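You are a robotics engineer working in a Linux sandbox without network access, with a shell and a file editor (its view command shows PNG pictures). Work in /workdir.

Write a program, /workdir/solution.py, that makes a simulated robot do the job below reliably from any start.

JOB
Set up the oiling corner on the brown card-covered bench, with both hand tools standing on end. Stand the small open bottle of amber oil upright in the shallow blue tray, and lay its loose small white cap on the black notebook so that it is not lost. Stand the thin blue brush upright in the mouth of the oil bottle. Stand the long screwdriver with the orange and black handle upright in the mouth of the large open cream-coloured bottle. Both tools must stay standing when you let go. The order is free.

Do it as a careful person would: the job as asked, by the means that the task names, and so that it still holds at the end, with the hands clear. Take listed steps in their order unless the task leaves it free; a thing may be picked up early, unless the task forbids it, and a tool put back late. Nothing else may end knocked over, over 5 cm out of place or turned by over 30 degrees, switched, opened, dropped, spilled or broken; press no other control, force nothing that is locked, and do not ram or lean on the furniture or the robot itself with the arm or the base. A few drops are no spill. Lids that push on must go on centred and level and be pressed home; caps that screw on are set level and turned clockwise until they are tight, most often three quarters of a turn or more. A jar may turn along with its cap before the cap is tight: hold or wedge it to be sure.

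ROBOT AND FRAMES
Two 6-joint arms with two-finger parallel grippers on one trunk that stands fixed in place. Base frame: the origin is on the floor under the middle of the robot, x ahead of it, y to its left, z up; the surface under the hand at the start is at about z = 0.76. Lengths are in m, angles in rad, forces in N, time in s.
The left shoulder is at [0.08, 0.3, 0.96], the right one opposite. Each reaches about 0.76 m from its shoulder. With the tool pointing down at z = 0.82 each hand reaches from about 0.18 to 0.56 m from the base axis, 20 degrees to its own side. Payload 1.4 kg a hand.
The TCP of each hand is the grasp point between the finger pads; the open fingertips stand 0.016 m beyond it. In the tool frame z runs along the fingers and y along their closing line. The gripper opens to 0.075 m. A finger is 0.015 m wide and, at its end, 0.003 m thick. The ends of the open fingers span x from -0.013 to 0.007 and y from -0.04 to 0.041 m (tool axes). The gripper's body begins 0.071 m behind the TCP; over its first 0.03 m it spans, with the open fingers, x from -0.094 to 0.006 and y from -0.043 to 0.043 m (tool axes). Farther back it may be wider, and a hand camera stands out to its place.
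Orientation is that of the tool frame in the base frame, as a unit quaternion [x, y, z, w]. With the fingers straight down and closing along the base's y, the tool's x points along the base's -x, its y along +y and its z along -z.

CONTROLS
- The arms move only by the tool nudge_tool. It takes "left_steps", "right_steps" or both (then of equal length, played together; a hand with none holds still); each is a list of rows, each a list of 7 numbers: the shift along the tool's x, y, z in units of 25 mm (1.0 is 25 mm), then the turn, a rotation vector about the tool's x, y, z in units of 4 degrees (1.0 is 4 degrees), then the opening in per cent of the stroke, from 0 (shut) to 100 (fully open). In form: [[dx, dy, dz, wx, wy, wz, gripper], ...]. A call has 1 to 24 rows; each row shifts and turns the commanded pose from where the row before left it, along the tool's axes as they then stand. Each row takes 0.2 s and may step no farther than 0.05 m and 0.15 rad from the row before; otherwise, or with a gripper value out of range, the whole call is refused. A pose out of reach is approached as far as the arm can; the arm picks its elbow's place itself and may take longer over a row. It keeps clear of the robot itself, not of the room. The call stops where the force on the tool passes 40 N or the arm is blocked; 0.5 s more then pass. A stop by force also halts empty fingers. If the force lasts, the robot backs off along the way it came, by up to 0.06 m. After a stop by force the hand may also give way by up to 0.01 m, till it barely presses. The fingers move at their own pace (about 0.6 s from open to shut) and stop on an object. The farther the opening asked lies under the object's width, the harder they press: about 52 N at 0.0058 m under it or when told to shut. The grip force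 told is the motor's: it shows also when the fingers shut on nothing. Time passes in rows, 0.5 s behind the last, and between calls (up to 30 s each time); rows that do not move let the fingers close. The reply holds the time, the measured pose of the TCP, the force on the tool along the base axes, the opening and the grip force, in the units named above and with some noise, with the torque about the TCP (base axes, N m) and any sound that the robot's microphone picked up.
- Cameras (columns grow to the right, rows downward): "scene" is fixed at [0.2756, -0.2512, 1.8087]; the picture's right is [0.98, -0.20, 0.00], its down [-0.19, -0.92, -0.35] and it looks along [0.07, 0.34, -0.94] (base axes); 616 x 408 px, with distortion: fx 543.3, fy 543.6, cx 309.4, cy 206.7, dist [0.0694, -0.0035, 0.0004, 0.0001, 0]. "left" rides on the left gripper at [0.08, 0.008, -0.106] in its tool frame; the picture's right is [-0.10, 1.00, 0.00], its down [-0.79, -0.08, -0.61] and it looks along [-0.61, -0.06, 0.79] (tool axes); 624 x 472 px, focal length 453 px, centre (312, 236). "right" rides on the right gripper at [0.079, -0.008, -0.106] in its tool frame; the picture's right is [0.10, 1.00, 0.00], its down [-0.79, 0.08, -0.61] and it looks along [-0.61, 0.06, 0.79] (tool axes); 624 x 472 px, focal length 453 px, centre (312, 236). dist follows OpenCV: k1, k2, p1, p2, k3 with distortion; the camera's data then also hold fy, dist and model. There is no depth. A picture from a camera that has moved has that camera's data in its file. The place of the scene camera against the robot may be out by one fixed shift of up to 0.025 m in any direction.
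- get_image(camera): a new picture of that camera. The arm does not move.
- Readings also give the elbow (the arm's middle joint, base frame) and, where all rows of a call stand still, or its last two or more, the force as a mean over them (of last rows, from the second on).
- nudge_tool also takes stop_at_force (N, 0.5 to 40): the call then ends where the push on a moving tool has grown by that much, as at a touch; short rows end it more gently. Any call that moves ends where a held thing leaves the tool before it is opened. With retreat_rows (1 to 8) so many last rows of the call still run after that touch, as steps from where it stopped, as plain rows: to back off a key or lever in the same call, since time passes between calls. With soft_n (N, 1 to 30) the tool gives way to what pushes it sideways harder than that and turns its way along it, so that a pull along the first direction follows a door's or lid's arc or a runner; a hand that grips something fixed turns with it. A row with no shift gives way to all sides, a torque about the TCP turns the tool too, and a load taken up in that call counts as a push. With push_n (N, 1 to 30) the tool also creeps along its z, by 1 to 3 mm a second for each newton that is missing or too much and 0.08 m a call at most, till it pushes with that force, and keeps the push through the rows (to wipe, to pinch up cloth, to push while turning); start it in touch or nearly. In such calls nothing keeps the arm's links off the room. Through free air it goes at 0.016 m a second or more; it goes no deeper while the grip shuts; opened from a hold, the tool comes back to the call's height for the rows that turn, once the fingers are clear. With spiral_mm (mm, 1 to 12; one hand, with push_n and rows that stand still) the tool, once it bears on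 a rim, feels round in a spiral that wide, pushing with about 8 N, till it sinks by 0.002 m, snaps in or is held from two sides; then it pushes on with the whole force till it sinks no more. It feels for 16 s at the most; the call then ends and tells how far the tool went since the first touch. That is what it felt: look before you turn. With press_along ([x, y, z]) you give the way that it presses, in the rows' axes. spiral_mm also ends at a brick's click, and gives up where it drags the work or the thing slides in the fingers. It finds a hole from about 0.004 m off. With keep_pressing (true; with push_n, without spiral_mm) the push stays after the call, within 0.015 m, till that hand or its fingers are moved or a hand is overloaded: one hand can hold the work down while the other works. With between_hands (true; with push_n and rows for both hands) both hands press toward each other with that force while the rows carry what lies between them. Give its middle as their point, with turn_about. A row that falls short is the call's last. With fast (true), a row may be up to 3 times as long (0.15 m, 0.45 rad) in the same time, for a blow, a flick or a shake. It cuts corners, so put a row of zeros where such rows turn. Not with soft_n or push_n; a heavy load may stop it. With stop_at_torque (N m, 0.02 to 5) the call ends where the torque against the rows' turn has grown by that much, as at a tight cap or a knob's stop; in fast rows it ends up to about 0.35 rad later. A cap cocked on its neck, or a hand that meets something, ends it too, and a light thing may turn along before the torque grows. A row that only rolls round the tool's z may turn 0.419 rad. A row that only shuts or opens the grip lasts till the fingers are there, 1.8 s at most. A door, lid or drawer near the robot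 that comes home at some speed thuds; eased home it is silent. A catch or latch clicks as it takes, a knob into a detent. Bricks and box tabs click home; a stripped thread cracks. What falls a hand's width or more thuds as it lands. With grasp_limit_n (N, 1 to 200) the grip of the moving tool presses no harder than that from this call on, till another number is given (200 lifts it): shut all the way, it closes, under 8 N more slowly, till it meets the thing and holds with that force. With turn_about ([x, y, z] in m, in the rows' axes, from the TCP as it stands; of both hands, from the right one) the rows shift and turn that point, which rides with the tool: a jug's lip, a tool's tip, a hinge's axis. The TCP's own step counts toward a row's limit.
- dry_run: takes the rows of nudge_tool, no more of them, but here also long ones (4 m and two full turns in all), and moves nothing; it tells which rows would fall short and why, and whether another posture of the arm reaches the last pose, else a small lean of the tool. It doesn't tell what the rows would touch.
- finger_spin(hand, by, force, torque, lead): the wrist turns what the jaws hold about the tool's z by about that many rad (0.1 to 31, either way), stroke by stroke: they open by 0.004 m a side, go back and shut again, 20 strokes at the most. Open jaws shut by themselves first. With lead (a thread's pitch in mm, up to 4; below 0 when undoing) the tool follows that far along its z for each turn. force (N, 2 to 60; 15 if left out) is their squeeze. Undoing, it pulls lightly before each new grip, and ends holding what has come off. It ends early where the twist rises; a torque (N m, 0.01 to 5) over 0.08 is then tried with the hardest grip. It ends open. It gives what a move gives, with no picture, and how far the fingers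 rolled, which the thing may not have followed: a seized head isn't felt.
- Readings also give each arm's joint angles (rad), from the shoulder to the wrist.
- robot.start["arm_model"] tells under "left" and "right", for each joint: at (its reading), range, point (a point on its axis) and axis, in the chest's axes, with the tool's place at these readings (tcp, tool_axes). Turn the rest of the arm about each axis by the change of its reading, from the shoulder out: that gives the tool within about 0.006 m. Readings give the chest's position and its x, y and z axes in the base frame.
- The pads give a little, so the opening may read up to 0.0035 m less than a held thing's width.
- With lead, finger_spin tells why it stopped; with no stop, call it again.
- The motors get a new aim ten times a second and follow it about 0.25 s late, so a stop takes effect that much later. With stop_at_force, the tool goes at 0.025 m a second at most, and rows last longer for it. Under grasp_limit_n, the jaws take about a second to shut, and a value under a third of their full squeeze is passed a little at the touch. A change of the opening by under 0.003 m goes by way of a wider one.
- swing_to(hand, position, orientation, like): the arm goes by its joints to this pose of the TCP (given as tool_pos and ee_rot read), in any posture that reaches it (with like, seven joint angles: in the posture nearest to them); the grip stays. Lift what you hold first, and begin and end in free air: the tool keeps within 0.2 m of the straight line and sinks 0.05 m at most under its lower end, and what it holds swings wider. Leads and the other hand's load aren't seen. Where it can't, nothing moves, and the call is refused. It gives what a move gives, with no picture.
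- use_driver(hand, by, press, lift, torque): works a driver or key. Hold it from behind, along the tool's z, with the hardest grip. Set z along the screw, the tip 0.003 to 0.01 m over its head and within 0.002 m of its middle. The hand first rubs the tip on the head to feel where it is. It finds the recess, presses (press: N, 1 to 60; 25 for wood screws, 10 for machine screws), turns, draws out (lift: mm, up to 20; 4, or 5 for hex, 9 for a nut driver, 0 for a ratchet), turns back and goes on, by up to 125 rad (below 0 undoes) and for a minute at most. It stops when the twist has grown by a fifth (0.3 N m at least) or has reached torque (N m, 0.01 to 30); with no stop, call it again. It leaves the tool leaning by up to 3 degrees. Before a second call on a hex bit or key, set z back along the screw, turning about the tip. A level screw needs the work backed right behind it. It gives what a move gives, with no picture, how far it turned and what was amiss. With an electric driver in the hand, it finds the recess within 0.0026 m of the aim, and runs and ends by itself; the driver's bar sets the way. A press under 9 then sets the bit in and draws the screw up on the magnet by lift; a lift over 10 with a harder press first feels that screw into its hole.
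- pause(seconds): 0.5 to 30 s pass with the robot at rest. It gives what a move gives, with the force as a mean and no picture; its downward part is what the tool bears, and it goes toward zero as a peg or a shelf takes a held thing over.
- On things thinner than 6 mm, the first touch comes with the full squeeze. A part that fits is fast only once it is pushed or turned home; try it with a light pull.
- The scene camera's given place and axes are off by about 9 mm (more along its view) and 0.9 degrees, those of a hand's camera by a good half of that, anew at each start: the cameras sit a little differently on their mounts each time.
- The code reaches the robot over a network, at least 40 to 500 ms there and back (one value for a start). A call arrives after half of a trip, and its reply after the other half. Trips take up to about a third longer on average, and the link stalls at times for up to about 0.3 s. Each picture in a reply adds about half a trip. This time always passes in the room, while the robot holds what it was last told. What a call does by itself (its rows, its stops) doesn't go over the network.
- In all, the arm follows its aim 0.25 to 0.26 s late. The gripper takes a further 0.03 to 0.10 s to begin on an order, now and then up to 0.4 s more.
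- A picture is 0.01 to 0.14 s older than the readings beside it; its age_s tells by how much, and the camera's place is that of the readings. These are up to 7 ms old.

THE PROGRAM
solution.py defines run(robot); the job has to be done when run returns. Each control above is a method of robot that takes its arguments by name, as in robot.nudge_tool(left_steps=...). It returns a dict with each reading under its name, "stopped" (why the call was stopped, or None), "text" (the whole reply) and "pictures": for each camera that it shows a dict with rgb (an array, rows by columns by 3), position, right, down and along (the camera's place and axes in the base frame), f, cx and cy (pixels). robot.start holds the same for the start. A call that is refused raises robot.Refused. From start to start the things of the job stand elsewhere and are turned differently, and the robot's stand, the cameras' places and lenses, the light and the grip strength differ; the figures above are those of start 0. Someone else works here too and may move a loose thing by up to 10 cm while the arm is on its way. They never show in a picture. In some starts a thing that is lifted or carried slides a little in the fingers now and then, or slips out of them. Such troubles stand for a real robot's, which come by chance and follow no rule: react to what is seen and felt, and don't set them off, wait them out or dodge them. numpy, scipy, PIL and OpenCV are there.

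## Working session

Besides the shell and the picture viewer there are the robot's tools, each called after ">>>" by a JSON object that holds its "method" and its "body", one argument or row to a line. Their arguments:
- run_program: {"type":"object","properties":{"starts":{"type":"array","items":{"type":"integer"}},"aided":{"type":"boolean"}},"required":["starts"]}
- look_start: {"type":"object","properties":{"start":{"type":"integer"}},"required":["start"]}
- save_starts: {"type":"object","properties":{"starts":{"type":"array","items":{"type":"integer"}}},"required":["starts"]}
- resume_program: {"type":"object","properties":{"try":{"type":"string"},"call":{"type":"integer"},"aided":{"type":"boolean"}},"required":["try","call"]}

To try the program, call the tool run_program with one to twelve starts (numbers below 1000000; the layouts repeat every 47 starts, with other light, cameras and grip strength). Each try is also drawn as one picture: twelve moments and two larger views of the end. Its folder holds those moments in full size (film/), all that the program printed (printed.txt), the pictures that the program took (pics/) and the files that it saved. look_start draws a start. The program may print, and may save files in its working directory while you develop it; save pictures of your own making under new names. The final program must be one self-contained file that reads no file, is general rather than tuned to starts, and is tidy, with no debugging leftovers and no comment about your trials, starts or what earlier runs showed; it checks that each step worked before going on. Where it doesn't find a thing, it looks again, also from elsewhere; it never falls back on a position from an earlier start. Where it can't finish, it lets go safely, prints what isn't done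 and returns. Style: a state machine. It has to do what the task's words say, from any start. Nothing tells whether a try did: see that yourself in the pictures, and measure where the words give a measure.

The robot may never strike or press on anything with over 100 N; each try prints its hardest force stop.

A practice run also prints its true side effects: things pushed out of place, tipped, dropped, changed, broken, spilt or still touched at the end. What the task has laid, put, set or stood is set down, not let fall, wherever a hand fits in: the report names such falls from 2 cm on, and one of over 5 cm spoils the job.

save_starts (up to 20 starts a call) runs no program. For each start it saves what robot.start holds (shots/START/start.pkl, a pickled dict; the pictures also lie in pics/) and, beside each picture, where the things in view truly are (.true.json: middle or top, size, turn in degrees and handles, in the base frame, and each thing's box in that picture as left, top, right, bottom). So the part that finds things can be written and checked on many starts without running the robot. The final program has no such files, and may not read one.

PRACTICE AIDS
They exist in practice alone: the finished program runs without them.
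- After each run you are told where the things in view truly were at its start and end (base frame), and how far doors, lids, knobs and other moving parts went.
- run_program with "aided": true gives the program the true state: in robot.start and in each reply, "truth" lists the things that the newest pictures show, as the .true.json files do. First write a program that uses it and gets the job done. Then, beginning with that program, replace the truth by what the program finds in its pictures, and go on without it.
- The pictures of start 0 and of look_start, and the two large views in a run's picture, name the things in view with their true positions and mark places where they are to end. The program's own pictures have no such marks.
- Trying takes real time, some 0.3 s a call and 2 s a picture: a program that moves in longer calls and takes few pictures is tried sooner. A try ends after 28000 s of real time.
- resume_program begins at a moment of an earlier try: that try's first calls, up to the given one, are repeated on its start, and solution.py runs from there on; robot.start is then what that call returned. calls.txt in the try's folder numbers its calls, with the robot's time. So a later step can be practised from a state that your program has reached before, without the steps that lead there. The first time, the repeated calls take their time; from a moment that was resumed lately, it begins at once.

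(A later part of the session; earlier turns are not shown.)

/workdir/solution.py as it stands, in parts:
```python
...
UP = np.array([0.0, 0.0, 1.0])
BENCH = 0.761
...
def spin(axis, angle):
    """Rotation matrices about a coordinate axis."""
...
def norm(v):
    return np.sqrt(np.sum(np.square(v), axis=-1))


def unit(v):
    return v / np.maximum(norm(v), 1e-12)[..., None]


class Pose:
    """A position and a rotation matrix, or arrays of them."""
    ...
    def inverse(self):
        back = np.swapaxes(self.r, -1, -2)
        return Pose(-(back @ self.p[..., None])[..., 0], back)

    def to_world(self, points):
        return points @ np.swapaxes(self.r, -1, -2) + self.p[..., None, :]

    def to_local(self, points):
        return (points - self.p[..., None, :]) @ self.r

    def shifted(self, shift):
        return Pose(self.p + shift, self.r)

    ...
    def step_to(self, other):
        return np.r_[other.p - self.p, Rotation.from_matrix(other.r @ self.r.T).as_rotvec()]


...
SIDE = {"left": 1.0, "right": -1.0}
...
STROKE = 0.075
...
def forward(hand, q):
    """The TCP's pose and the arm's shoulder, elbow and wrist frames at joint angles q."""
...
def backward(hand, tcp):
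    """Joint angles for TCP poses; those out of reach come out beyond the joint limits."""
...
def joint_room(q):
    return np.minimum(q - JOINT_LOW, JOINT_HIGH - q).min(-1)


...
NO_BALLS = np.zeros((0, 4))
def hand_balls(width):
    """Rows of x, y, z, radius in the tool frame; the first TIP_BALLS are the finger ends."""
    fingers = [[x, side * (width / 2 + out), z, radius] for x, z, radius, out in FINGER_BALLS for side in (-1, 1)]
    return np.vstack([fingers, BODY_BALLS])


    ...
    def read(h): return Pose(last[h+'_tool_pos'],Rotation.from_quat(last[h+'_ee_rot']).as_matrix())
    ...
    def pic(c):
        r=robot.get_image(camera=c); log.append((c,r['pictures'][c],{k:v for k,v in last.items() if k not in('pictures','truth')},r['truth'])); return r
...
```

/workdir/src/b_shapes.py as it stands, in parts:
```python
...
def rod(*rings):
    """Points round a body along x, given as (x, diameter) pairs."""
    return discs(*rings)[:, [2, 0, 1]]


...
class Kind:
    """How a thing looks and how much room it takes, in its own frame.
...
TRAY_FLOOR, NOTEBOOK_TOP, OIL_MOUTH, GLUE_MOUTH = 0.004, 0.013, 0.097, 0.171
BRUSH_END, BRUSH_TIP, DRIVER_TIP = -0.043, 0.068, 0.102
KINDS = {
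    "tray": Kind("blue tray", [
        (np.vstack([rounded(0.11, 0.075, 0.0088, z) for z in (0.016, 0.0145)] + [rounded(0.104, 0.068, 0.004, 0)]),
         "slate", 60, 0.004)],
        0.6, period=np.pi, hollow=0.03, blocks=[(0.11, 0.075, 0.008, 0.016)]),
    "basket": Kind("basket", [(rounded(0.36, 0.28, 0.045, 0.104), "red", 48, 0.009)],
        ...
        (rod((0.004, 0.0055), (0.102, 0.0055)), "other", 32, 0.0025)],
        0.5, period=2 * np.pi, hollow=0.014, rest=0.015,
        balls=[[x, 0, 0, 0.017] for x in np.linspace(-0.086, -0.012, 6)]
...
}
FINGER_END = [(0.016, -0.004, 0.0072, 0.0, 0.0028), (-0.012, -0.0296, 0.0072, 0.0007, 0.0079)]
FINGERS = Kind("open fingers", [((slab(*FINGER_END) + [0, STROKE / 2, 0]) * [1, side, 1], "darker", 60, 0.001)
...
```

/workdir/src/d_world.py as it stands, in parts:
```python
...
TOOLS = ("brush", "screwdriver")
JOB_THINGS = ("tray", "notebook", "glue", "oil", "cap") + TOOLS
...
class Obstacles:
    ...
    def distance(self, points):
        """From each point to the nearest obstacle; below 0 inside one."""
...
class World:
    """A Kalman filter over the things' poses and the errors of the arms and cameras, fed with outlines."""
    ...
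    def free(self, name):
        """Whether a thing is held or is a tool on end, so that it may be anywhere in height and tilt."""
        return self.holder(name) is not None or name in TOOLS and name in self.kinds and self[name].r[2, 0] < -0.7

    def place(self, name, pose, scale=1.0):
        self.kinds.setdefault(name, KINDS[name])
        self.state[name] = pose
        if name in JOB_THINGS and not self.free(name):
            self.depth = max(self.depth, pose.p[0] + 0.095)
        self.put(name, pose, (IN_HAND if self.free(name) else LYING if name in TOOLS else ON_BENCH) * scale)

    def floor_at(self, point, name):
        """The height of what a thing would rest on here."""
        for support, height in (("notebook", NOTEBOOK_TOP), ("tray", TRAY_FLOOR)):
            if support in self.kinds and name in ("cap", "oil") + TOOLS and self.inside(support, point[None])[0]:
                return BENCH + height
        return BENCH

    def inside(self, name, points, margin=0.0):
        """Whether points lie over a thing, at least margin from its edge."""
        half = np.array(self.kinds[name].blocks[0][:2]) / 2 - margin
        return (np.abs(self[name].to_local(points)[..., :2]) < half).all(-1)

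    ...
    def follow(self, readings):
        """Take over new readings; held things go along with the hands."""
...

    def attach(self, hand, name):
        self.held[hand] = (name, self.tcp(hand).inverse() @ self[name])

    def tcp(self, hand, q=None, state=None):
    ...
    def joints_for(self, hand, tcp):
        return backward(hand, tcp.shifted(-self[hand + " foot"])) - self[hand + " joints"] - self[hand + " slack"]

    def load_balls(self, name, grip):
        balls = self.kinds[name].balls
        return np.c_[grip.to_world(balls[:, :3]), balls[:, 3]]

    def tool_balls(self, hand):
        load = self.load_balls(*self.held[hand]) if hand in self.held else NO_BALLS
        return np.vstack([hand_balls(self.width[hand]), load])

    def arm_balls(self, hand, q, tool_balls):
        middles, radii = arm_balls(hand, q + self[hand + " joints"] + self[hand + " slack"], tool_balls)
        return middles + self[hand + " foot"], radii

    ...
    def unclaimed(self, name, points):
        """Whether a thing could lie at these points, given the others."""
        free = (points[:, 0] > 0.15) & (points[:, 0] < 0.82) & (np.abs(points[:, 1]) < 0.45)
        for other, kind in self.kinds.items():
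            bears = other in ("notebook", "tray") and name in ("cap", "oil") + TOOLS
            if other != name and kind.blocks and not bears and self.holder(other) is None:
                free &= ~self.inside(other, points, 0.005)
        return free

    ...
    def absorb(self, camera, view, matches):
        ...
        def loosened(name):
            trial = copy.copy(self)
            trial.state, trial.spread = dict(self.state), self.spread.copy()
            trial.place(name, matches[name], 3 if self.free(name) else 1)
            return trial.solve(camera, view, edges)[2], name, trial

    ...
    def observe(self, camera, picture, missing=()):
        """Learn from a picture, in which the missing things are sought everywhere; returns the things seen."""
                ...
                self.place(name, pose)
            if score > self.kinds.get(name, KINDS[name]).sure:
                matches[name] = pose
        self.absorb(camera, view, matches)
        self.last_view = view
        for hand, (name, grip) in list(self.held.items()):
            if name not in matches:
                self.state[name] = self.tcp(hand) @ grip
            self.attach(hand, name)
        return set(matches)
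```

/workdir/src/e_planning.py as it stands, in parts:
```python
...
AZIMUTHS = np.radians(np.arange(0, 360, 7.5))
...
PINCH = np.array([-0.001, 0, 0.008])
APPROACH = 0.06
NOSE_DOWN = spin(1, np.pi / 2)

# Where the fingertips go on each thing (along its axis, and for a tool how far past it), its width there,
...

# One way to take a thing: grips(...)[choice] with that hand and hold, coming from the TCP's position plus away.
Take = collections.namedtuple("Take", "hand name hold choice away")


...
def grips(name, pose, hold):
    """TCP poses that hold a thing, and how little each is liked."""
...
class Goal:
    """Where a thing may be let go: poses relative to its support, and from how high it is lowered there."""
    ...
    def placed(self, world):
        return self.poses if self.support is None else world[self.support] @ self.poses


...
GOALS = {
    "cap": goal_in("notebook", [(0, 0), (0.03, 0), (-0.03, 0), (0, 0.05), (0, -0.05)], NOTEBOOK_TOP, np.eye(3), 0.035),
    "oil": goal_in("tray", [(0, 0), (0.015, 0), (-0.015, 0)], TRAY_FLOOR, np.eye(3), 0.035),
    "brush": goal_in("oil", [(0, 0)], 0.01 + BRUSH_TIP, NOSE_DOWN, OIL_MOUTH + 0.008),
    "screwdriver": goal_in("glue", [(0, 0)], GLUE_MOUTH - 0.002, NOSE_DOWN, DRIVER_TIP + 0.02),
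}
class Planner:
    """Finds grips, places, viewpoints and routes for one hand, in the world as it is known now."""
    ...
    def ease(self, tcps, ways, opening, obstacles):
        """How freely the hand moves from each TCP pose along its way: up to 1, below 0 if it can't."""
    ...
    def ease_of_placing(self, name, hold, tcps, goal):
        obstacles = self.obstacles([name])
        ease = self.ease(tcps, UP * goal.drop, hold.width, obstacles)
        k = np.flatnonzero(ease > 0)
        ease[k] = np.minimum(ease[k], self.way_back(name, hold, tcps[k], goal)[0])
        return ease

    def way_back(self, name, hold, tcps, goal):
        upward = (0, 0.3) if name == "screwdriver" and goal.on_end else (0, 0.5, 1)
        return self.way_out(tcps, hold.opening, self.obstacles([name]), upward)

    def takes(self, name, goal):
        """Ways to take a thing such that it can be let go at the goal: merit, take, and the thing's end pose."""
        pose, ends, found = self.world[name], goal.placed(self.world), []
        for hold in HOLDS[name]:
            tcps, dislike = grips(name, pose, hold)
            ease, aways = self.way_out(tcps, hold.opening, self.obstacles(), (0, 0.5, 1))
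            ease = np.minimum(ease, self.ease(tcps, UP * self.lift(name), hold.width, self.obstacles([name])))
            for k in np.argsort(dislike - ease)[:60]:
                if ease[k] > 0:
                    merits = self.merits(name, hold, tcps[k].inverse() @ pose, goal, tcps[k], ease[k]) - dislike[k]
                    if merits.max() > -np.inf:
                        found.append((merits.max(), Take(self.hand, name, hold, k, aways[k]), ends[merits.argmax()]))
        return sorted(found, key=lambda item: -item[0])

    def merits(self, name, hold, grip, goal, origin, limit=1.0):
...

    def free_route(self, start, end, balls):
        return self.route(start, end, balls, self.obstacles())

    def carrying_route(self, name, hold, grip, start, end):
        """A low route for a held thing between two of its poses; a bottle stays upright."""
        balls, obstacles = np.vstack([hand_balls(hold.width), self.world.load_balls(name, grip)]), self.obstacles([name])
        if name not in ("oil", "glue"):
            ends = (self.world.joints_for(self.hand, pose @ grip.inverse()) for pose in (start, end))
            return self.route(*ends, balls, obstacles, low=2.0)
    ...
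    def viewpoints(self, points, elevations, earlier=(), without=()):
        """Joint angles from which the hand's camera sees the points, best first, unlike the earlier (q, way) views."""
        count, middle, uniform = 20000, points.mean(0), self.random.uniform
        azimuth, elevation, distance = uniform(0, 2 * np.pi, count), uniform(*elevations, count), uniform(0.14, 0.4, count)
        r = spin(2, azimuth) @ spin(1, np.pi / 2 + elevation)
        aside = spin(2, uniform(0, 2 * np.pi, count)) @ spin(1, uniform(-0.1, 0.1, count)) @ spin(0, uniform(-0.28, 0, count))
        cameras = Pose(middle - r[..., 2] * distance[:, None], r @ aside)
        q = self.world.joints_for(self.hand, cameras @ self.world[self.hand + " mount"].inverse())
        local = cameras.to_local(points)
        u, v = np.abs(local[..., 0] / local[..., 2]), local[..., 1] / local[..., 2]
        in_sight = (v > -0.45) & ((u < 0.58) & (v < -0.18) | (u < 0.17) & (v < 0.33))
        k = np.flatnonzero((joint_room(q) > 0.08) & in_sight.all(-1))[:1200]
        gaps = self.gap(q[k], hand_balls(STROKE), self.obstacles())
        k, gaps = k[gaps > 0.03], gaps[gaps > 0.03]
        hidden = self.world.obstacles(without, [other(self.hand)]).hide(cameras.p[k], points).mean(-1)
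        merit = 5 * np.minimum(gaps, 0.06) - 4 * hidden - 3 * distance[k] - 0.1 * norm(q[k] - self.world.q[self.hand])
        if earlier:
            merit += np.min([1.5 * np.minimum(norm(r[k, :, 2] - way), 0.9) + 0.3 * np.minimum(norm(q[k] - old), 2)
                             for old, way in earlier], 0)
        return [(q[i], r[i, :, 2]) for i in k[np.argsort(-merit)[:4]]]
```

```bash
cd /workdir; export OMP_NUM_THREADS=1 OPENBLAS_NUM_THREADS=1; df -h . | tail -1
python - <<'E'
p='/workdir/src/d_world.py'; s=open(p).read()
s=s.replace('''    def floor_at(self''','''    def stand(self, name, pose):
        """Expect a tool on end in its bottle, where only the end of the brush shows."""
        self.kinds[name] = BRUSH_END_ONLY if name == "brush" else KINDS[name]
        self.place(name, pose, 1.5)

    def forget(self, name):
        self.kinds.pop(name, None)

    def imagine(self, name, pose, scale=1.0):
        """A copy of the world with one thing elsewhere."""
        trial = copy.copy(self)
        trial.state, trial.spread = dict(self.state), self.spread.copy()
        trial.place(name, pose, scale)
        return trial

    def floor_at(self''')
s=s.replace('''            trial = copy.copy(self)
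            trial.state, trial.spread = dict(self.state), self.spread.copy()
            trial.place(name, matches[name], 3 if self.free(name) else 1)
''','''            trial = self.imagine(name, matches[name], 3 if self.free(name) else 1)
''')
s=s.replace('''        for other, kind in self.kinds.items():
            bears''','''        if name not in JOB_THINGS:
            near = [norm(points - self[other].p) < 0.3 for other in JOB_THINGS if other in self.kinds]
            free &= np.any(near, 0)
        for other, kind in self.kinds.items():
            bears''')
open(p,'w').write(s)
p='/workdir/src/b_shapes.py'; s=open(p).read()
s=s.replace("rest=0.015,","rest=0.0135,")
s=s.replace('''FINGER_END = [''','''BRUSH_END_ONLY = Kind("blue brush", [(rod((BRUSH_END, 0.009), (BRUSH_END + 0.03, 0.009)), "blue", 32, 0.0025)],
                      0.5, 0.0008, balls=KINDS["brush"].balls)
FINGER_END = [''')
open(p,'w').write(s)
p='/workdir/src/e_planning.py'; s=open(p).read()
s=s.replace('''# One way to take a thing: grips(...)[choice] with that hand and hold, coming from the TCP's position plus away.
Take = collections.namedtuple("Take", "hand name hold choice away")
''','''# Moving a thing to a goal: the hand takes it with grip number choice of that hold, coming from the side of away.
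Move = collections.namedtuple("Move", "merit hand name hold choice away goal end")
''')
s=s.replace('''    def takes(self, name, goal):
        """Ways to take a thing such that it can be let go at the goal: merit, take, and the thing's end pose."""
        pose, ends, found = self.world[name], goal.placed(self.world), []
''','''    def moves(self, name, goal):
        """The ways to take a thing such that it can be let go at the goal."""
        pose, found = self.world[name], []
''')
s=s.replace('''                        found.append((merits.max(), Take(self.hand, name, hold, k, aways[k]), ends[merits.argmax()]))
        return sorted(found, key=lambda item: -item[0])
''','''                        found.append(Move(merits.max(), self.hand, name, hold, k, aways[k], goal, merits.argmax()))
        return found

    def grip_pose(self, move):
        return grips(move.name, self.world[move.name], move.hold)[0][move.choice]

    def route_to_take(self, move):
        q = self.world.joints_for(self.hand, self.grip_pose(move).shifted(move.away))
        return self.free_route(q, hand_balls(move.hold.opening))

    def has_routes(self, move):
        pose = self.world[move.name]
        grip, lifted = self.grip_pose(move).inverse() @ pose, pose.shifted(UP * self.lift(move.name))
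        return self.route_to_take(move) is not None and self.carrying_route(move, grip, lifted) is not None
''')
s=s.replace('''    def free_route(self, start, end, balls):
        return self.route(start, end, balls, self.obstacles())

    def carrying_route(self, name, hold, grip, start, end):
        """A low route for a held thing between two of its poses; a bottle stays upright."""
        balls, obstacles = np.vstack([hand_balls(hold.width), self.world.load_balls(name, grip)]), self.obstacles([name])
        if name not in ("oil", "glue"):
''','''    def free_route(self, end, balls):
        return self.route(self.world.q[self.hand], end, balls, self.obstacles())

    def carrying_route(self, move, grip, start):
        """A low route for a held thing from a pose to above the move's end; a bottle stays upright."""
        balls = np.vstack([hand_balls(move.hold.width), self.world.load_balls(move.name, grip)])
        obstacles, end = self.obstacles([move.name]), move.goal.placed(self.world)[move.end].shifted(UP * move.goal.drop)
        if move.name not in ("oil", "glue"):
''')
s=s.replace('''        return [(q[i], r[i, :, 2]) for i in k[np.argsort(-merit)[:4]]]
''','''        return [(merit[i], self.hand, q[k[i]], r[k[i], :, 2]) for i in np.argsort(-merit)[:4]]


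def best_move(world, name, goal, least=-np.inf):
    """The best move of a thing by either hand for which there are routes, or None."""
    moves = sorted((move for hand in SIDE for move in Planner(world, hand).moves(name, goal)), key=lambda m: -m.merit)
    tried = [move for move in moves[:3] + moves[3:24:4] if move.merit > least]
    return next((move for move in tried if Planner(world, move.hand).has_routes(move)), None)


def free_spots(world, name, points, attitudes, room):
    """Those poses on the bench, of these points and attitudes, at which a thing has so much room around it."""
    poses = Pose(np.repeat(points, len(attitudes), 0), np.tile(attitudes, (len(points), 1, 1)))
    poses.p[:, 2] = BENCH + KINDS[name].rest
    balls = KINDS[name].balls
    gaps = (world.obstacles([name]).distance(poses.to_world(balls[:, :3])) - balls[:, 3]).min(-1)
    return poses[gaps > room]


def spare_places(world, name, bench):
    """Poses in which a thing can be put aside within the convex outline that is known to be bench, nearest first."""
    x, y = np.meshgrid(np.arange(0.2, 0.75, 0.03), np.arange(-0.4, 0.4, 0.03))
    poses = free_spots(world, name, np.c_[x.ravel(), y.ravel(), 0 * x.ravel()], spin(2, AZIMUTHS[::3]), 0.015)
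    ends = poses.to_world(KINDS[name].balls[[0, -1], :3])[..., :2]
    poses = poses[np.array([min(cv2.pointPolygonTest(bench, tuple(end), True) for end in pair) > 0 for pair in ends], bool)]
    return poses[np.argsort(norm(poses.p - world[name].p))[:600]]


def preparing_move(world, name, least, bench, glue_home):
    """A move after which a thing's own move has more than that merit: the tool is laid another way, or the cream
    bottle, unless a tool stands in it, is shifted by so little that it is still in its place."""
    options, best = [], None
    if name in TOOLS and not world.free(name):
        poses = spare_places(world, name, bench)
        options += [(name, poses[k]) for k in np.random.default_rng(0).permutation(min(len(poses.p), 150))[:24]]
    if name != "cap" and glue_home is not None and not world.free("screwdriver"):
        shifts = 0.038 * spin(2, AZIMUTHS[::4])[..., 0]
        poses = free_spots(world, "glue", glue_home.p + shifts, glue_home.r[None], 0.006)
        options += [("glue", poses[k]) for k in range(len(poses.p))]
    for helper, pose in options:
        then = best_move(world.imagine(helper, pose), name, GOALS[name], least)
        first = then and best_move(world, helper, Goal(None, pose[None], 0.025), least)
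        if first:
            best, least = first, min(first.merit, then.merit)
            if least > EASY + 0.3:
                break
    return best
''')
s=s.replace("APPROACH = 0.06\n","APPROACH = 0.06\nEASY = 1.1\n")
open(p,'w').write(s)
E
cat > src/f_motion.py <<'E'

# ------------------------------------------------------------------ motion

LAG = np.radians([0.15, 0.45, 0.35, 0.25, 0.3, 0.2])


class Trouble(Exception):
    """A step did not work."""


class Arms:
    """Moves the arms along joint paths, allowing for their friction, and checks that they get there."""

    def __init__(self, robot, world):
        self.robot, self.world = robot, world
        self.aim = dict(world.q)
        self.heading = {hand: np.zeros(6) for hand in SIDE}
        self.opening = {hand: STROKE for hand in SIDE}

    def nudge(self, hand, steps, **options):
        rows = np.c_[steps, np.full(len(steps), 100 * self.opening[hand] / STROKE)]
        try:
            reply = self.robot.nudge_tool(**{hand + "_steps": rows.tolist()}, **options)
        except self.robot.Refused as refusal:
            raise Trouble(f"a move was refused: {refusal}") from None
        self.world.follow(reply)
        if reply["stopped"]:
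            self.start_afresh(hand)
            raise Trouble(f"the {hand} arm stopped: {reply['stopped']}")

    def start_afresh(self, hand):
        self.aim[hand], self.heading[hand] = self.world.q[hand], np.zeros(6)

    def grip(self, hand, opening, squeeze=200):
        if opening != self.opening[hand]:
            self.opening[hand] = opening
            self.nudge(hand, np.zeros((1 if opening else 4, 6)), grasp_limit_n=squeeze)

    def travel(self, hand, path, pace=None):
        """Follow a path of joint readings, at so many metres a row."""
        pace = pace or (0.018 if hand in self.world.held else 0.035)
        path = np.vstack([self.world.q[hand], path])
        tcp, joint_steps = forward(hand, path)[0], np.abs(np.diff(path, axis=0))
        turns = Rotation.from_matrix((tcp[:-1].inverse() @ tcp[1:]).r).magnitude()
        rows = np.max([norm(np.diff(tcp.p, axis=0)), 0.3 * turns, 0.3 * joint_steps.max(1)], 0) / pace
        rows = np.r_[0, np.cumsum(rows + 1e-9)]
        speed = np.r_[0.4, np.ones(int(rows[-1])), 0.4] if rows[-1] > 1 else np.ones(1)
        points = np.array([np.interp(rows[-1] * np.cumsum(speed) / speed.sum(), rows, joint) for joint in path.T]).T
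        offset, before = self.aim[hand] - path[0] - LAG * self.heading[hand], path[0]
        for part in np.array_split(points, -(-len(points) // 24)):
            aims = [self.aim[hand]]
            for point in part:
                self.heading[hand] = np.where(np.abs(point - before) > 0.0007, np.sign(point - before), self.heading[hand])
                aims.append(point + offset + LAG * self.heading[hand])
                before = point
            tcp, self.aim[hand] = forward(hand, np.array(aims))[0], aims[-1]
            steps = tcp[:-1].inverse() @ tcp[1:]
            self.nudge(hand, np.c_[steps.p / 0.025, Rotation.from_matrix(steps.r).as_rotvec() / np.radians(4)])
            miss = forward(hand, self.world.q[hand])[0].step_to(forward(hand, before)[0])
            if norm(miss[:3]) > 0.025 or norm(miss[3:]) > 0.12:
                raise Trouble(f"the {hand} arm did not get where it was sent")

    def glide(self, hand, tcp, pace=0.012):
        """Move the TCP straight to a pose."""
        now = self.world.tcp(hand)
        step = now.step_to(tcp)
        path = np.array([self.world.joints_for(hand, now.moved(step * share)) for share in np.linspace(0.1, 1, 10)])
        if joint_room(path).min() < min(joint_room(self.world.q[hand]), 0) - 0.03:
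            raise Trouble(f"the {hand} hand can't go there")
        self.travel(hand, path, pace)

    def miss(self, hand, tcp):
        step = self.world.tcp(hand).step_to(tcp)
        return max(norm(step[:3]), 0.1 * norm(step[3:]))

    def strain(self, hand):
        """How far the commanded TCP lies from the measured one."""
        return norm(forward(hand, self.aim[hand])[0].p - forward(hand, self.world.q[hand])[0].p)

    def settle(self, hand, tcp, tolerance, tries=6):
        """Glide to a pose and correct what is left, but without pushing against something in the way."""
        for k in range(tries):
            if self.miss(hand, tcp) < tolerance or k and self.strain(hand) > 0.016:
                break
            self.glide(hand, tcp)
        return self.miss(hand, tcp)
E
cat > src/g_job.py <<'E'

# ------------------------------------------------------------------ the job

STEPS = {"cap": "laying the white cap on the notebook", "oil": "standing the oil bottle in the tray",
         "brush": "standing the brush in the oil bottle", "screwdriver": "standing the screwdriver in the cream bottle"}
FROM_ABOVE, FROM_ASIDE = np.radians([40, 80]), np.radians([22, 55])
MOST_FAILURES, MOST_ROUNDS = 6, 45


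def parked(hand):
    return backward(hand, Pose([0.22, 0.5 * SIDE[hand], 1.03], spin(2, 0.9 * SIDE[hand]) @ spin(1, np.pi)))


class Job:
    """The state machine. Each state is a method that returns the next one, and raises Trouble if its step failed."""

    def __init__(self, robot):
        self.robot, self.world = robot, World(robot.start)
        self.arms = Arms(robot, self.world)
        self.done, self.in_sight, self.failures = set(), set(), collections.Counter()
        self.name = self.move = self.bench = self.glue_home = self.way_out = None
        self.rounds, self.rechecked, self.views = 0, False, []

    def run(self):
        state = self.clear_the_view
        while state:
            try:
                state = state()
            except Trouble as trouble:
                print(f"{state.__name__}: {trouble}")
                self.failures[self.name] += 1
                self.rounds += 1
                state = self.recover if self.rounds < MOST_ROUNDS + 8 else None
        for name, step in STEPS.items():
            if name not in self.done:
                print("Not done:", step)

    # ---- looking and going

    def look(self, camera, missing=()):
        return self.world.observe(camera, self.robot.get_image(camera=camera)["pictures"][camera], missing)

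    def look_over(self):
        self.in_sight = self.look("scene", [name for name in KINDS if name not in self.world.kinds])

    def points_of(self, name):
        """Points that should be in a picture of a thing."""
        kind = self.world.kinds[name]
        ends = np.array([kind.points.min(0), kind.points.max(0)]) - kind.middle
        return self.world[name].to_world(kind.middle + ends * ([1, 0, 0] if name in TOOLS else [0.5, 0, 1]))

    def look_at(self, hands, points, elevations, names, reserved=NO_BALLS, missing=()):
        """Take a picture of some points from a viewpoint unlike those in self.views; returns the things seen."""
        options = [view for hand in hands
                   for view in Planner(self.world, hand, reserved).viewpoints(points, elevations, self.views, names)]
        for _, hand, q, way in sorted(options, key=lambda view: -view[0]):
            route = Planner(self.world, hand).free_route(q, hand_balls(STROKE))
            if route is not None:
                self.arms.grip(hand, STROKE)
                self.arms.travel(hand, route)
                self.views.append((q, way))
                return self.look(hand, missing)
        return set()

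    def inspect(self, name):
        """Whether a hand's camera finds a thing about where it is expected; a standing tool is measured twice."""
        self.views, standing, sightings = [], self.world.free(name), 0
        for _ in range(4):
            names = [name, GOALS[name].support] if standing else [name]
            sightings += name in self.look_at(SIDE, self.points_of(name), FROM_ASIDE if standing else FROM_ABOVE, names)
            if sightings > standing:
                break
        return sightings > 0

    def search_for(self, name):
        """Look for a thing all over the bench, and for a tool also in its bottle."""
        self.world.forget(name)
        self.park()
        if name in self.look("scene", [name]):
            return True
        if name in TOOLS and GOALS[name].support in self.world.kinds:
            self.world.stand(name, GOALS[name].placed(self.world)[0])
            if self.inspect(name):
                return True
            self.world.forget(name)
        for x, y in ((0.35, -0.1), (0.52, -0.2), (0.35, 0.15), (0.5, 0.0), (0.62, -0.25), (0.32, -0.28)):
            self.views = []
            if name in self.look_at(SIDE, np.array([[x, y, BENCH + 0.05]]), FROM_ABOVE, [], missing=[name]):
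                return True
        return False

    def park(self, hands=SIDE):
        """Bring empty hands out of the way, one after the other."""
        for hand in list(hands) * 2:
            if norm(self.world.q[hand] - parked(hand)) > 0.1:
                route = Planner(self.world, hand).free_route(parked(hand), self.world.tool_balls(hand))
                if route is not None:
                    self.arms.travel(hand, route)
        if any(norm(self.world.q[hand] - parked(hand)) > 0.1 for hand in hands):
            raise Trouble("no clear way to the side")

    def lean(self, name):
        return np.arccos(np.clip(-self.world[name].r[2, 0], -1, 1))

    def in_place(self, name):
        world, support = self.world, GOALS[name].support
        if name not in world.kinds or support not in world.kinds:
            return False
        if name not in TOOLS:
            return world.inside(support, world[name].p[None], 0.02)[0]
        point, height = (BRUSH_END + 0.015, OIL_MOUTH) if name == "brush" else (0.0, GLUE_MOUTH)
        off = world[support].to_local(world[name].to_world(np.array([[point, 0, 0]])))[0] - UP * height
        upright = np.radians(25 if name == "brush" or self.failures["reseating"] > 1 else 13)
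        return norm(off[:2]) < 0.011 and abs(off[2]) < 0.012 and self.lean(name) < upright

    def check_hold(self):
        move = self.move
        if not -0.0075 < self.world.width[move.hand] - move.hold.width < 0.005:
            raise Trouble(f"the fingers don't hold the {KINDS[move.name].label}")

    def end_pose(self, height):
        """The TCP's pose with the held thing at some height over its end."""
        move = self.move
        return move.goal.placed(self.world)[move.end].shifted(UP * height) @ self.world.held[move.hand][1].inverse()

    def watch(self):
        """Measure the held thing against its goal with the other hand's camera, from two sides."""
        world, move = self.world, self.move
        end = move.goal.placed(world)[move.end]
        points = np.vstack([self.points_of(move.name).mean(0), self.points_of(move.name)[1], end.p])
        if move.name in TOOLS and move.goal.on_end:
            points[2, 2] = self.points_of(move.goal.support)[1, 2]
            points[1, 2] = max(points[1:, 2])
        sweep = [world.arm_balls(move.hand, world.joints_for(move.hand, tcp), hand_balls(move.hold.opening)) for tcp in (
            self.end_pose(0.0), self.end_pose(0.05), self.end_pose(0.0).shifted(-APPROACH * self.end_pose(0.0).r[:, 2]))]
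        reserved, names = np.vstack([np.column_stack(balls) for balls in sweep]), [move.name, move.goal.support]
        self.views = self.views[-1:]
        sightings = [self.look("scene")] + [self.look(other(move.hand)) for _ in self.views]
        needed = 2 if move.goal.on_end else 1
        for _ in range(4):
            if sum(move.name in seen for seen in sightings[1:]) >= needed:
                break
            sightings.append(self.look_at([other(move.hand)], points, FROM_ASIDE, names, reserved))
        self.check_hold()
        for name in names[not move.goal.on_end:]:
            if name and not any(name in seen for seen in sightings):
                raise Trouble(f"the {KINDS[name].label} is not to be seen at the goal")

    # ---- states

    def clear_the_view(self):
        for hand in SIDE:
            self.world.view(hand, self.robot.start["pictures"][hand])
            self.arms.glide(hand, self.world.tcp(hand).shifted(UP * 0.12), 0.035)
            self.arms.travel(hand, np.linspace(self.world.q[hand], parked(hand), 30))
        return self.survey

    def survey(self):
        """Find the things, then look at them with both hands, which shows the errors of the arms and cameras."""
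        for _ in range(2):
            self.look_over()
        for name in JOB_THINGS:
            if name not in self.world.kinds:
                self.search_for(name)
        known = [name for name in JOB_THINGS if name in self.world.kinds]
        for hand in SIDE:
            self.park()
            self.views = []
            for name in ("tray", "glue", "brush", "oil", "screwdriver"):
                if name in known:
                    self.look_at([hand], self.points_of(name), FROM_ABOVE, [name])
        corners = [self.world[name].to_world(KINDS[name].points)[:, :2] for name in known]
        self.bench = cv2.convexHull(np.vstack(corners + [[[0.4, 0.0]]]).astype(np.float32))
        return self.choose

    def choose(self):
        """Pick the next step. Steps that keep failing wait for the others; at the end all are checked once more."""
        self.move, self.rounds = None, self.rounds + 1
        self.park()
        self.look_over()
        self.done = {name for name in self.done if self.in_place(name)}
        if len(self.done) == len(STEPS) and not self.rechecked:
            self.done, self.rechecked = {"screwdriver"}, True
        left = [name for name in STEPS if name not in self.done and self.failures[name] < MOST_FAILURES]
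        if not left or self.rounds > MOST_ROUNDS:
            return None
        self.name = "oil" if "oil" in left and "cap" not in left else min(left, key=lambda name: self.failures[name] // 3)
        return self.find

    def find(self):
        """Make sure of where the thing and its goal are, and see whether it is there already."""
        for name in (GOALS[self.name].support, self.name):
            seen = name in self.in_sight and not self.world.free(name)
            if not (seen or name in self.world.kinds and self.inspect(name) or self.search_for(name)):
                raise Trouble(f"the {KINDS[name].label} is nowhere to be seen")
        if self.in_place(self.name):
            self.done.add(self.name)
            return self.choose
        self.failures["reseating"] += self.world.free(self.name)
        return self.plan

    def plan(self):
        world = self.world
        self.park()
        if "glue" in world.kinds and (self.glue_home is None or norm(world["glue"].p - self.glue_home.p) > 0.048):
            self.glue_home = world["glue"]
        self.move = best_move(world, self.name, GOALS[self.name])
        merit = self.move.merit if self.move else -np.inf
        if merit < EASY and self.failures["preparing " + self.name] < 2:
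            first = preparing_move(world, self.name, merit + 0.25, self.bench, self.glue_home)
            self.failures["preparing " + self.name] += first is not None
            self.move = first or self.move
        if not self.move:
            raise Trouble(f"there is no room for {STEPS[self.name]}")
        return self.reach

    def reach(self):
        """Bring the open fingers round the thing, looking on the way whether it is still there."""
        world, arms, move = self.world, self.arms, self.move
        planner = Planner(world, move.hand)
        route, planned = planner.route_to_take(move), planner.grip_pose(move)
        if route is None:
            raise Trouble("no clear way to the " + KINDS[move.name].label)
        arms.grip(move.hand, move.hold.opening)
        arms.travel(move.hand, route)
        if move.name not in self.look("scene") | self.look(move.hand):
            raise Trouble(f"the {KINDS[move.name].label} is not where it was")
        for share in (1.0, 0.4):
            tcp = planner.grip_pose(move)
            if norm(planned.step_to(tcp) * [1, 1, 1, 0.1, 0.1, 0.1]) > 0.015 or planner.ease(
                    tcp[None], move.away, move.hold.opening, planner.obstacles())[0] < -0.15:
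                raise Trouble(f"things have moved about the {KINDS[move.name].label}")
            arms.settle(move.hand, tcp.shifted(move.away * share), 0.003)
            self.way_out = move.hand, tcp.shifted(move.away)
            if share < 1:
                self.look(move.hand)
        tcp = planner.grip_pose(move)
        arms.settle(move.hand, tcp.shifted(move.away * 0.15), 0.0012)
        press = 0.0015 if move.name == "brush" and not world.free("brush") else 0.0
        if arms.settle(move.hand, tcp.shifted(-UP * press), 0.002 + press, 2) > 0.008:
            raise Trouble("something is in the fingers' way")
        return self.grasp

    def grasp(self):
        world, arms, move = self.world, self.arms, self.move
        planner = Planner(world, move.hand)
        planned, lift = planner.grip_pose(move), planner.lift(move.name)
        arms.grip(move.hand, 0, move.hold.squeeze)
        self.check_hold()
        grip = (planned.inverse() @ world[move.name]).shifted(world.tcp(move.hand).to_local(planned.p[None])[0] * [1, 0, 1])
        world.take(move.hand, move.name, grip)
        self.way_out = move.hand, world.tcp(move.hand).shifted(UP * lift)
        arms.settle(*self.way_out, 0.004, 2)
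        self.way_out = None
        self.check_hold()
        self.look(move.hand)
        return self.carry

    def carry(self):
        """Bring the held thing over the pose of its goal that suits the grip best."""
        world, move = self.world, self.move
        planner, grip = Planner(world, move.hand), world.held[move.hand][1]
        merits = planner.merits(move.name, move.hold, grip, move.goal, world.tcp(move.hand))
        for end in np.argsort(-merits)[[0, 1, 3, 6, 10, 15]] if len(merits) > 15 else np.argsort(-merits):
            self.move = move._replace(end=end)
            route = planner.carrying_route(self.move, grip, world[move.name]) if merits[end] > -np.inf else None
            if route is not None:
                self.arms.travel(move.hand, route)
                self.check_hold()
                self.look(move.hand)
                self.views = []
                return self.align
        raise Trouble(f"no clear way for the {KINDS[move.name].label}")

    def align(self):
        """Correct the held thing's pose over its goal until what is seen agrees with it."""
        world, move = self.world, self.move
        planner = Planner(world, move.hand)
        for _ in range(3):
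            before = move.goal.placed(world)[move.end]
            self.watch()
            moved = norm(move.goal.placed(world)[move.end].p - before.p) > 0.012
            if moved or planner.ease_of_placing(move.name, move.hold, self.end_pose(0.0)[None], move.goal)[0] < -0.1:
                self.rounds += 1
                if self.rounds > MOST_ROUNDS:
                    break
                self.park([other(move.hand)])
                return self.carry
            miss = self.arms.miss(move.hand, self.end_pose(move.goal.drop))
            self.arms.settle(move.hand, self.end_pose(move.goal.drop), 0.0015)
            if miss < 0.01 or not move.goal.on_end:
                return self.lower
        raise Trouble(f"the {KINDS[move.name].label} does not come to rest over its goal")

    def lower(self):
        """Lower in short stretches. The screwdriver's collar is centred by sight just above the rim."""
        arms, move = self.arms, self.move
        self.way_out = move.hand, self.world.tcp(move.hand)
        for height in np.linspace(move.goal.drop, 0.009, 2 + int(move.goal.drop / 0.025))[1:]:
            if arms.settle(move.hand, self.end_pose(height), 0.002, 3) > 0.008:
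                raise Trouble(f"the {KINDS[move.name].label} has met something")
        if move.name == "screwdriver" and move.goal.on_end:
            self.watch()
            arms.settle(move.hand, self.end_pose(0.005), 0.0008, 8)
        arms.settle(move.hand, self.end_pose(0.0), 0.0015, 2)
        self.check_hold()
        return self.let_go

    def let_go(self):
        world, move = self.world, self.move
        tcp, pose = world.tcp(move.hand), move.goal.placed(world)[move.end]
        self.way_out = move.hand, tcp.shifted(Planner(world, move.hand).way_back(move.name, move.hold, tcp[None], move.goal)[1][0])
        self.arms.grip(move.hand, move.hold.opening)
        del world.held[move.hand]
        if move.goal.on_end:
            world.stand(move.name, pose.shifted(-UP * BRUSH_DROP * (move.name == "brush")))
        else:
            world.place(move.name, pose, 0.3)
        self.arms.glide(*self.way_out)
        self.way_out = None
        self.failures["put " + move.name] += 1
        if self.failures["put " + move.name] > 1:
            self.failures[self.name] += 1
        return self.choose

    def recover(self):
        """Back out of where the hand is. A thing that is still held goes on to its goal once more, or is put aside."""
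        world, move = self.world, self.move
        way_out, self.way_out = self.way_out, None
        holding = move is not None and move.hand in world.held
        if holding and world.width[move.hand] < move.hold.width / 2:
            del world.held[move.hand]
            world.forget(move.name)
            holding = False
        if move and not holding:
            self.arms.grip(move.hand, move.hold.opening)
        if way_out:
            self.arms.glide(*way_out)
        if not holding:
            return self.choose if self.bench is not None else self.survey
        self.park([other(move.hand)])
        self.look("scene")
        if move.goal.support is None or self.failures[self.name] % 2 == 0:
            poses = spare_places(world, move.name, self.bench)
            self.move = move._replace(goal=Goal(None, poses, 0.035, 3 * norm(poses.p - world[move.name].p)))
        return self.carry


def run(robot):
    Job(robot).run()
E
python - <<'E'
p='/workdir/src/d_world.py'; s=open(p).read()
s=s.replace('''    def attach(self, hand, name):
        self.held[hand] = (name, self.tcp(hand).inverse() @ self[name])
''','''    def take(self, hand, name, grip):
        """Note a thing as held. A tool is round, so its z may be taken to point back along the fingers."""
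        if name in TOOLS:
            side = unit(np.cross(-UP, grip.r[:, 0]))
            grip = Pose(grip.p, np.c_[grip.r[:, 0], side, np.cross(grip.r[:, 0], side)])
        self.held[hand], self.kinds[name] = (name, grip), KINDS[name]
        self.place(name, self.tcp(hand) @ grip)
''')
s=s.replace('''            self.attach(hand, name)
''','''            self.held[hand] = (name, self.tcp(hand).inverse() @ self[name])
''')
open(p,'w').write(s)
p='/workdir/src/e_planning.py'; s=open(p).read()
s=s.replace("0.01 + BRUSH_TIP, NOSE_DOWN","0.004 + BRUSH_DROP + BRUSH_TIP, NOSE_DOWN").replace("EASY = 1.1\n","EASY = 1.1\nBRUSH_DROP = 0.006\n")
open(p,'w').write(s)
E
cat > tools/tail.py <<'E'


# ---- development only
import pickle,time as _time,traceback
_LOG=[]; _T0=_time.process_time(); _truth={}
def _snap(W):
    d={k:copy.deepcopy(v) for k,v in W.__dict__.items() if k not in('state','held','mounts','kinds','last_view')}
    d['state']={k:((v.p,v.r) if isinstance(v,Pose) else v) for k,v in W.state.items()}; d['mounts']={k:(v.p,v.r) for k,v in W.mounts.items()}
    d['held']={h:(n,g.p,g.r) for h,(n,g) in W.held.items()}; d['kinds']={n:(k is KINDS[n]) for n,k in W.kinds.items()}; return d
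class _Robot:
    def __init__(s,r): s.r=r; s.start=r.start; s.Refused=r.Refused; s.n=0; s.t=0
    def nudge_tool(s,**k):
        s.n+=1; a=s.r.nudge_tool(**k); s.t=a['time']; s.last=a; return a
    def get_image(s,**k):
        s.n+=1; a=s.r.get_image(**k); s.truth=a.get('truth'); s.pic=a['pictures'][k['camera']]; return a
def _look(self,camera,missing=()):
    before=_snap(self.world); seen=_look0(self,camera,missing); W=self.world; r=self.robot
    p={k:v for k,v in r.pic.items() if k!='rgb'}; p['jpg']=None
    i=sum(e[0]=='look' for e in _LOG); c=W.last_view.camera
    _LOG.append(('look',r.n,camera,list(missing),p,before,_snap(W),r.truth,seen,(c.p,c.r)))
    print('   L%d c%d %s'%(i,r.n,camera[0]),' '.join('%s%s%.2f/%.1f'%(n[:3],'!' if m else '+' if n in seen else '-',sc,sh) for n,(sc,sh,m) in W.report.items() if sh>.2 and(n in JOB_THINGS or m))); return seen
_look0=Job.look; Job.look=_look
def _wrap(n):
    f=getattr(Job,n)
    def g(self):
        m=self.move; print('%s %s c%d t%.0f cpu%.0f'%(n.upper(),self.name,self.robot.n,self.robot.t,_time.process_time()-_T0),('%s %s m%.2f w%d tilt%d'%(m.hand,m.name,m.merit,m.hold.width*1e3,np.degrees(np.arccos(-Planner(self.world,m.hand).grip_pose(m).r[2,2])))) if n=='reach' else ('width %.4f'%self.world.width[m.hand] if n in('carry','align','let_go') else ''),('lean %.1f'%np.degrees(self.lean('screwdriver'))) if n=='choose' and self.world.free('screwdriver') else '')
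        _LOG.append(('state',self.robot.n,n,self.name,_snap(self.world))); return f(self)
    g.__name__=n; setattr(Job,n,g)
for _n in 'survey choose find plan reach grasp carry align lower let_go recover'.split(): _wrap(_n)
def _settle(self,hand,tcp,tol,tries=6):
    self.tr=[self.miss(hand,tcp)]; m=_settle0(self,hand,tcp,tol,tries); print('      settle %.1f:'%(tol*1e3),' '.join('%.1f'%(x*1e3) for x in self.tr),'strain %.1f'%(self.strain(hand)*1e3),'err',(self.world.tcp(hand).step_to(tcp)[:3]*-1e3).round(1)); return m
def _glide(self,hand,tcp,pace=0.012):
    _glide0(self,hand,tcp,pace); self.tr=getattr(self,'tr',[])+[self.miss(hand,tcp)]
def _travel(self,hand,path,pace=None):
    q0,a0,h0=self.world.q[hand],self.aim[hand],self.heading[hand]
    try: _travel0(self,hand,path,pace)
    finally: _LOG.append(('move',self.robot.n,hand,q0,a0,h0,path[-1],self.aim[hand],self.heading[hand],self.world.q[hand],self.robot.last[hand+'_ft_force'],self.world.width[hand]))
_settle0,_glide0,_travel0=Arms.settle,Arms.glide,Arms.travel; Arms.settle,Arms.glide,Arms.travel=_settle,_glide,_travel
def run(robot):
    try: Job(_Robot(robot)).run()
    except Exception: traceback.print_exc(file=__import__('sys').stdout)
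    finally: pickle.dump(_LOG,open('log.pkl','wb'))
E
cat > tools/build.sh <<'E'
#!/bin/bash
# build.sh [final]
cd /workdir; cat src/*.py > solution.py; [ "$1" = final ] || cat tools/tail.py >> solution.py; python -c "import ast;ast.parse(open('solution.py').read())" && wc -l solution.py
E
chmod +x tools/build.sh; tools/build.sh
```

```text
/dev/vda        252G  2.1G   80G   3% /
1552 solution.py
```

>>> {"method": "run_program", "body": {
  "starts": [0],
  "aided": true
}}

```text
start 0: the program ran to its end; ended at 506 s after 247 calls; force stops 0; side effects: none; picture: runs/014_start0/film.png
truly, at the start (base frame, m): small oil bottle middle [0.551, -0.172, 0.809], turned -110.0 degrees; bobbin tray middle [0.42, 0.01, 0.769], turned 90.0 degrees; small lint brush middle [0.319, -0.022, 0.767], turned 71.0 degrees; cross screwdriver middle [0.25, -0.02, 0.777], turned 90.0 degrees; large glue bottle middle [0.458, -0.124, 0.846], turned 98.0 degrees; lid middle [0.32, 0.06, 0.768], turned 90.0 degrees; tally book middle [0.267, 0.268, 0.768], turned -172.0 degrees; masking tape roll middle [0.382, -0.2, 0.782], turned 90.0 degrees; shoe upper middle [0.528, 0.211, 0.829], its own corners [[0.536, 0.293, 0.813], [0.472, 0.272, 0.814], [0.517, 0.112, 0.813], [0.594, 0.137, 0.811]], 100% lying open; shoe upper middle [0.527, 0.211, 0.826], its own corners [[0.536, 0.293, 0.811], [0.472, 0.272, 0.81], [0.517, 0.112, 0.81], [0.593, 0.137, 0.809]], 100% lying open; shoe upper middle [0.527, 0.211, 0.824], its own corners [[0.536, 0.293, 0.807], [0.472, 0.272, 0.808], [0.517, 0.112, 0.807], [0.593, 0.137, 0.807]], 100% lying open; shoe upper middle [0.527, 0.211, 0.821], its own corners [[0.536, 0.293, 0.805], [0.472, 0.272, 0.805], [0.517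, 0.112, 0.804], [0.593, 0.137, 0.804]], 100% lying open; shoe upper middle [0.528, 0.211, 0.818], its own corners [[0.536, 0.293, 0.802], [0.472, 0.272, 0.802], [0.518, 0.112, 0.802], [0.593, 0.137, 0.802]], 100% lying open; shoe upper middle [0.528, 0.211, 0.816], its own corners [[0.536, 0.293, 0.8], [0.473, 0.272, 0.8], [0.518, 0.112, 0.8], [0.593, 0.137, 0.8]], 100% lying open; red basket middle [0.577, 0.196, 0.814], turned 108.0 degrees; black insole board pack middle [0.577, 0.196, 0.782], turned 108.0 degrees
truly, at the end (base frame, m): small oil bottle middle [0.423, 0.011, 0.814], turned -82.0 degrees; bobbin tray middle [0.42, 0.01, 0.769], turned 90.0 degrees; small lint brush middle [0.423, 0.011, 0.825], turned 180.0 degrees; cross screwdriver middle [0.457, -0.125, 0.93], turned -85.0 degrees; large glue bottle middle [0.458, -0.124, 0.846], turned 98.0 degrees; lid middle [0.267, 0.267, 0.781], turned 124.0 degrees; tally book middle [0.267, 0.268, 0.768], turned -172.0 degrees; masking tape roll middle [0.382, -0.2, 0.782], turned 90.0 degrees
0.83/1.0 oil+0.75/0.4 scr+0.86/0.6 bru+1.00/0.7
   L57 c198 l glu+0.87/0.9 oil+0.78/0.6 scr+0.77/0.9 bru+1.00/0.7
      settle 1.5: 7.0 2.7 1.4 strain 4.2 err [-0.7 -0.8  1. ]
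LOWER screwdriver c200 t402 cpu52  
      settle 2.0: 23.6 2.1 0.5 strain 12.0 err [ 0.1 -0.4 -0.3]
      settle 2.0: 22.3 3.7 1.8 strain 1.8 err [-0.7 -0.1 -1.7]
      settle 2.0: 20.9 2.0 0.6 strain 2.5 err [-0.2  0.5  0. ]
      settle 2.0: 22.7 1.3 strain 2.8 err [-0.9 -0.8  0.5]
      settle 2.0: 23.2 0.6 strain 2.4 err [ 0.3 -0.4 -0.3]
   L58 c209 s not+0.76/1.0 glu+0.73/0.4 oil-0.24/0.2 cap+0.98/1.0 bru+0.80/0.4
   L59 c210 l glu+0.87/0.8 oil+0.67/0.6 scr+0.70/0.7 bru+1.00/0.7
   L60 c213 l glu+0.71/0.6 scr+0.78/0.5 bru+0.88/0.4
      settle 0.8: 2.6 1.0 0.7 strain 8.2 err [ 0.3  0.5 -0.5]
      settle 1.5: 4.5 3.9 3.9 strain 4.4 err [1.6 1.7 3.1]
LET_GO screwdriver c217 t424 cpu53 width 0.0313 
CHOOSE screwdriver c219 t430 cpu53  lean 0.5
   L61 c223 s tra+0.93/1.0 not+0.76/1.0 glu+0.92/0.6 oil+0.61/0.9 cap+0.98/1.0 scr-0.30/0.8 bru+0.89/0.6
FIND screwdriver c223 t442 cpu53  
   L62 c226 r glu+0.87/0.7 scr+0.69/0.7
find: the left arm did not get where it was sent
RECOVER screwdriver c228 t455 cpu54  
CHOOSE screwdriver c228 t455 cpu54  lean 9.8
choose: the left arm did not get where it was sent
RECOVER screwdriver c230 t462 cpu54  
CHOOSE screwdriver c230 t462 cpu54  lean 9.8
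   L63 c233 s tra+0.93/1.0 not+0.77/1.0 glu+0.96/0.6 oil+0.61/0.9 cap+0.98/1.0 scr-0.44/0.8 bru+0.89/0.6
FIND screwdriver c233 t466 cpu54  
   L64 c235 r tra+0.95/0.5 not-0.61/0.3 glu+0.91/0.7 oil+0.80/0.8 scr+0.76/0.7 bru+1.00/0.6
find: the left arm did not get where it was sent
RECOVER screwdriver c236 t477 cpu55  
CHOOSE screwdriver c236 t477 cpu55  lean 10.2
choose: the left arm did not get where it was sent
RECOVER screwdriver c237 t482 cpu55  
CHOOSE screwdriver c237 t482 cpu55  lean 10.2
   L65 c240 s tra+0.93/1.0 not+0.77/1.0 glu+0.97/0.6 oil+0.59/1.0 cap+0.97/1.0 scr-0.45/0.8 bru+0.89/0.6
FIND screwdriver c240 t488 cpu55  
   L66 c242 r tra-0.55/0.2 glu+0.89/0.7 scr+0.75/0.7
find: the left arm did not get where it was sent
RECOVER screwdriver c243 t497 cpu56  
CHOOSE screwdriver c243 t497 cpu56  lean 10.6
choose: the left arm did not get where it was sent
RECOVER screwdriver c244 t502 cpu56  
CHOOSE screwdriver c244 t502 cpu56  lean 10.6
   L67 c247 s tra+0.93/1.0 not+0.77/1.0 glu+0.96/0.6 oil+0.59/1.0 cap+0.98/1.0 scr-0.45/0.7 bru+0.89/0.6
Not done: standing the screwdriver in the cream bottle
```

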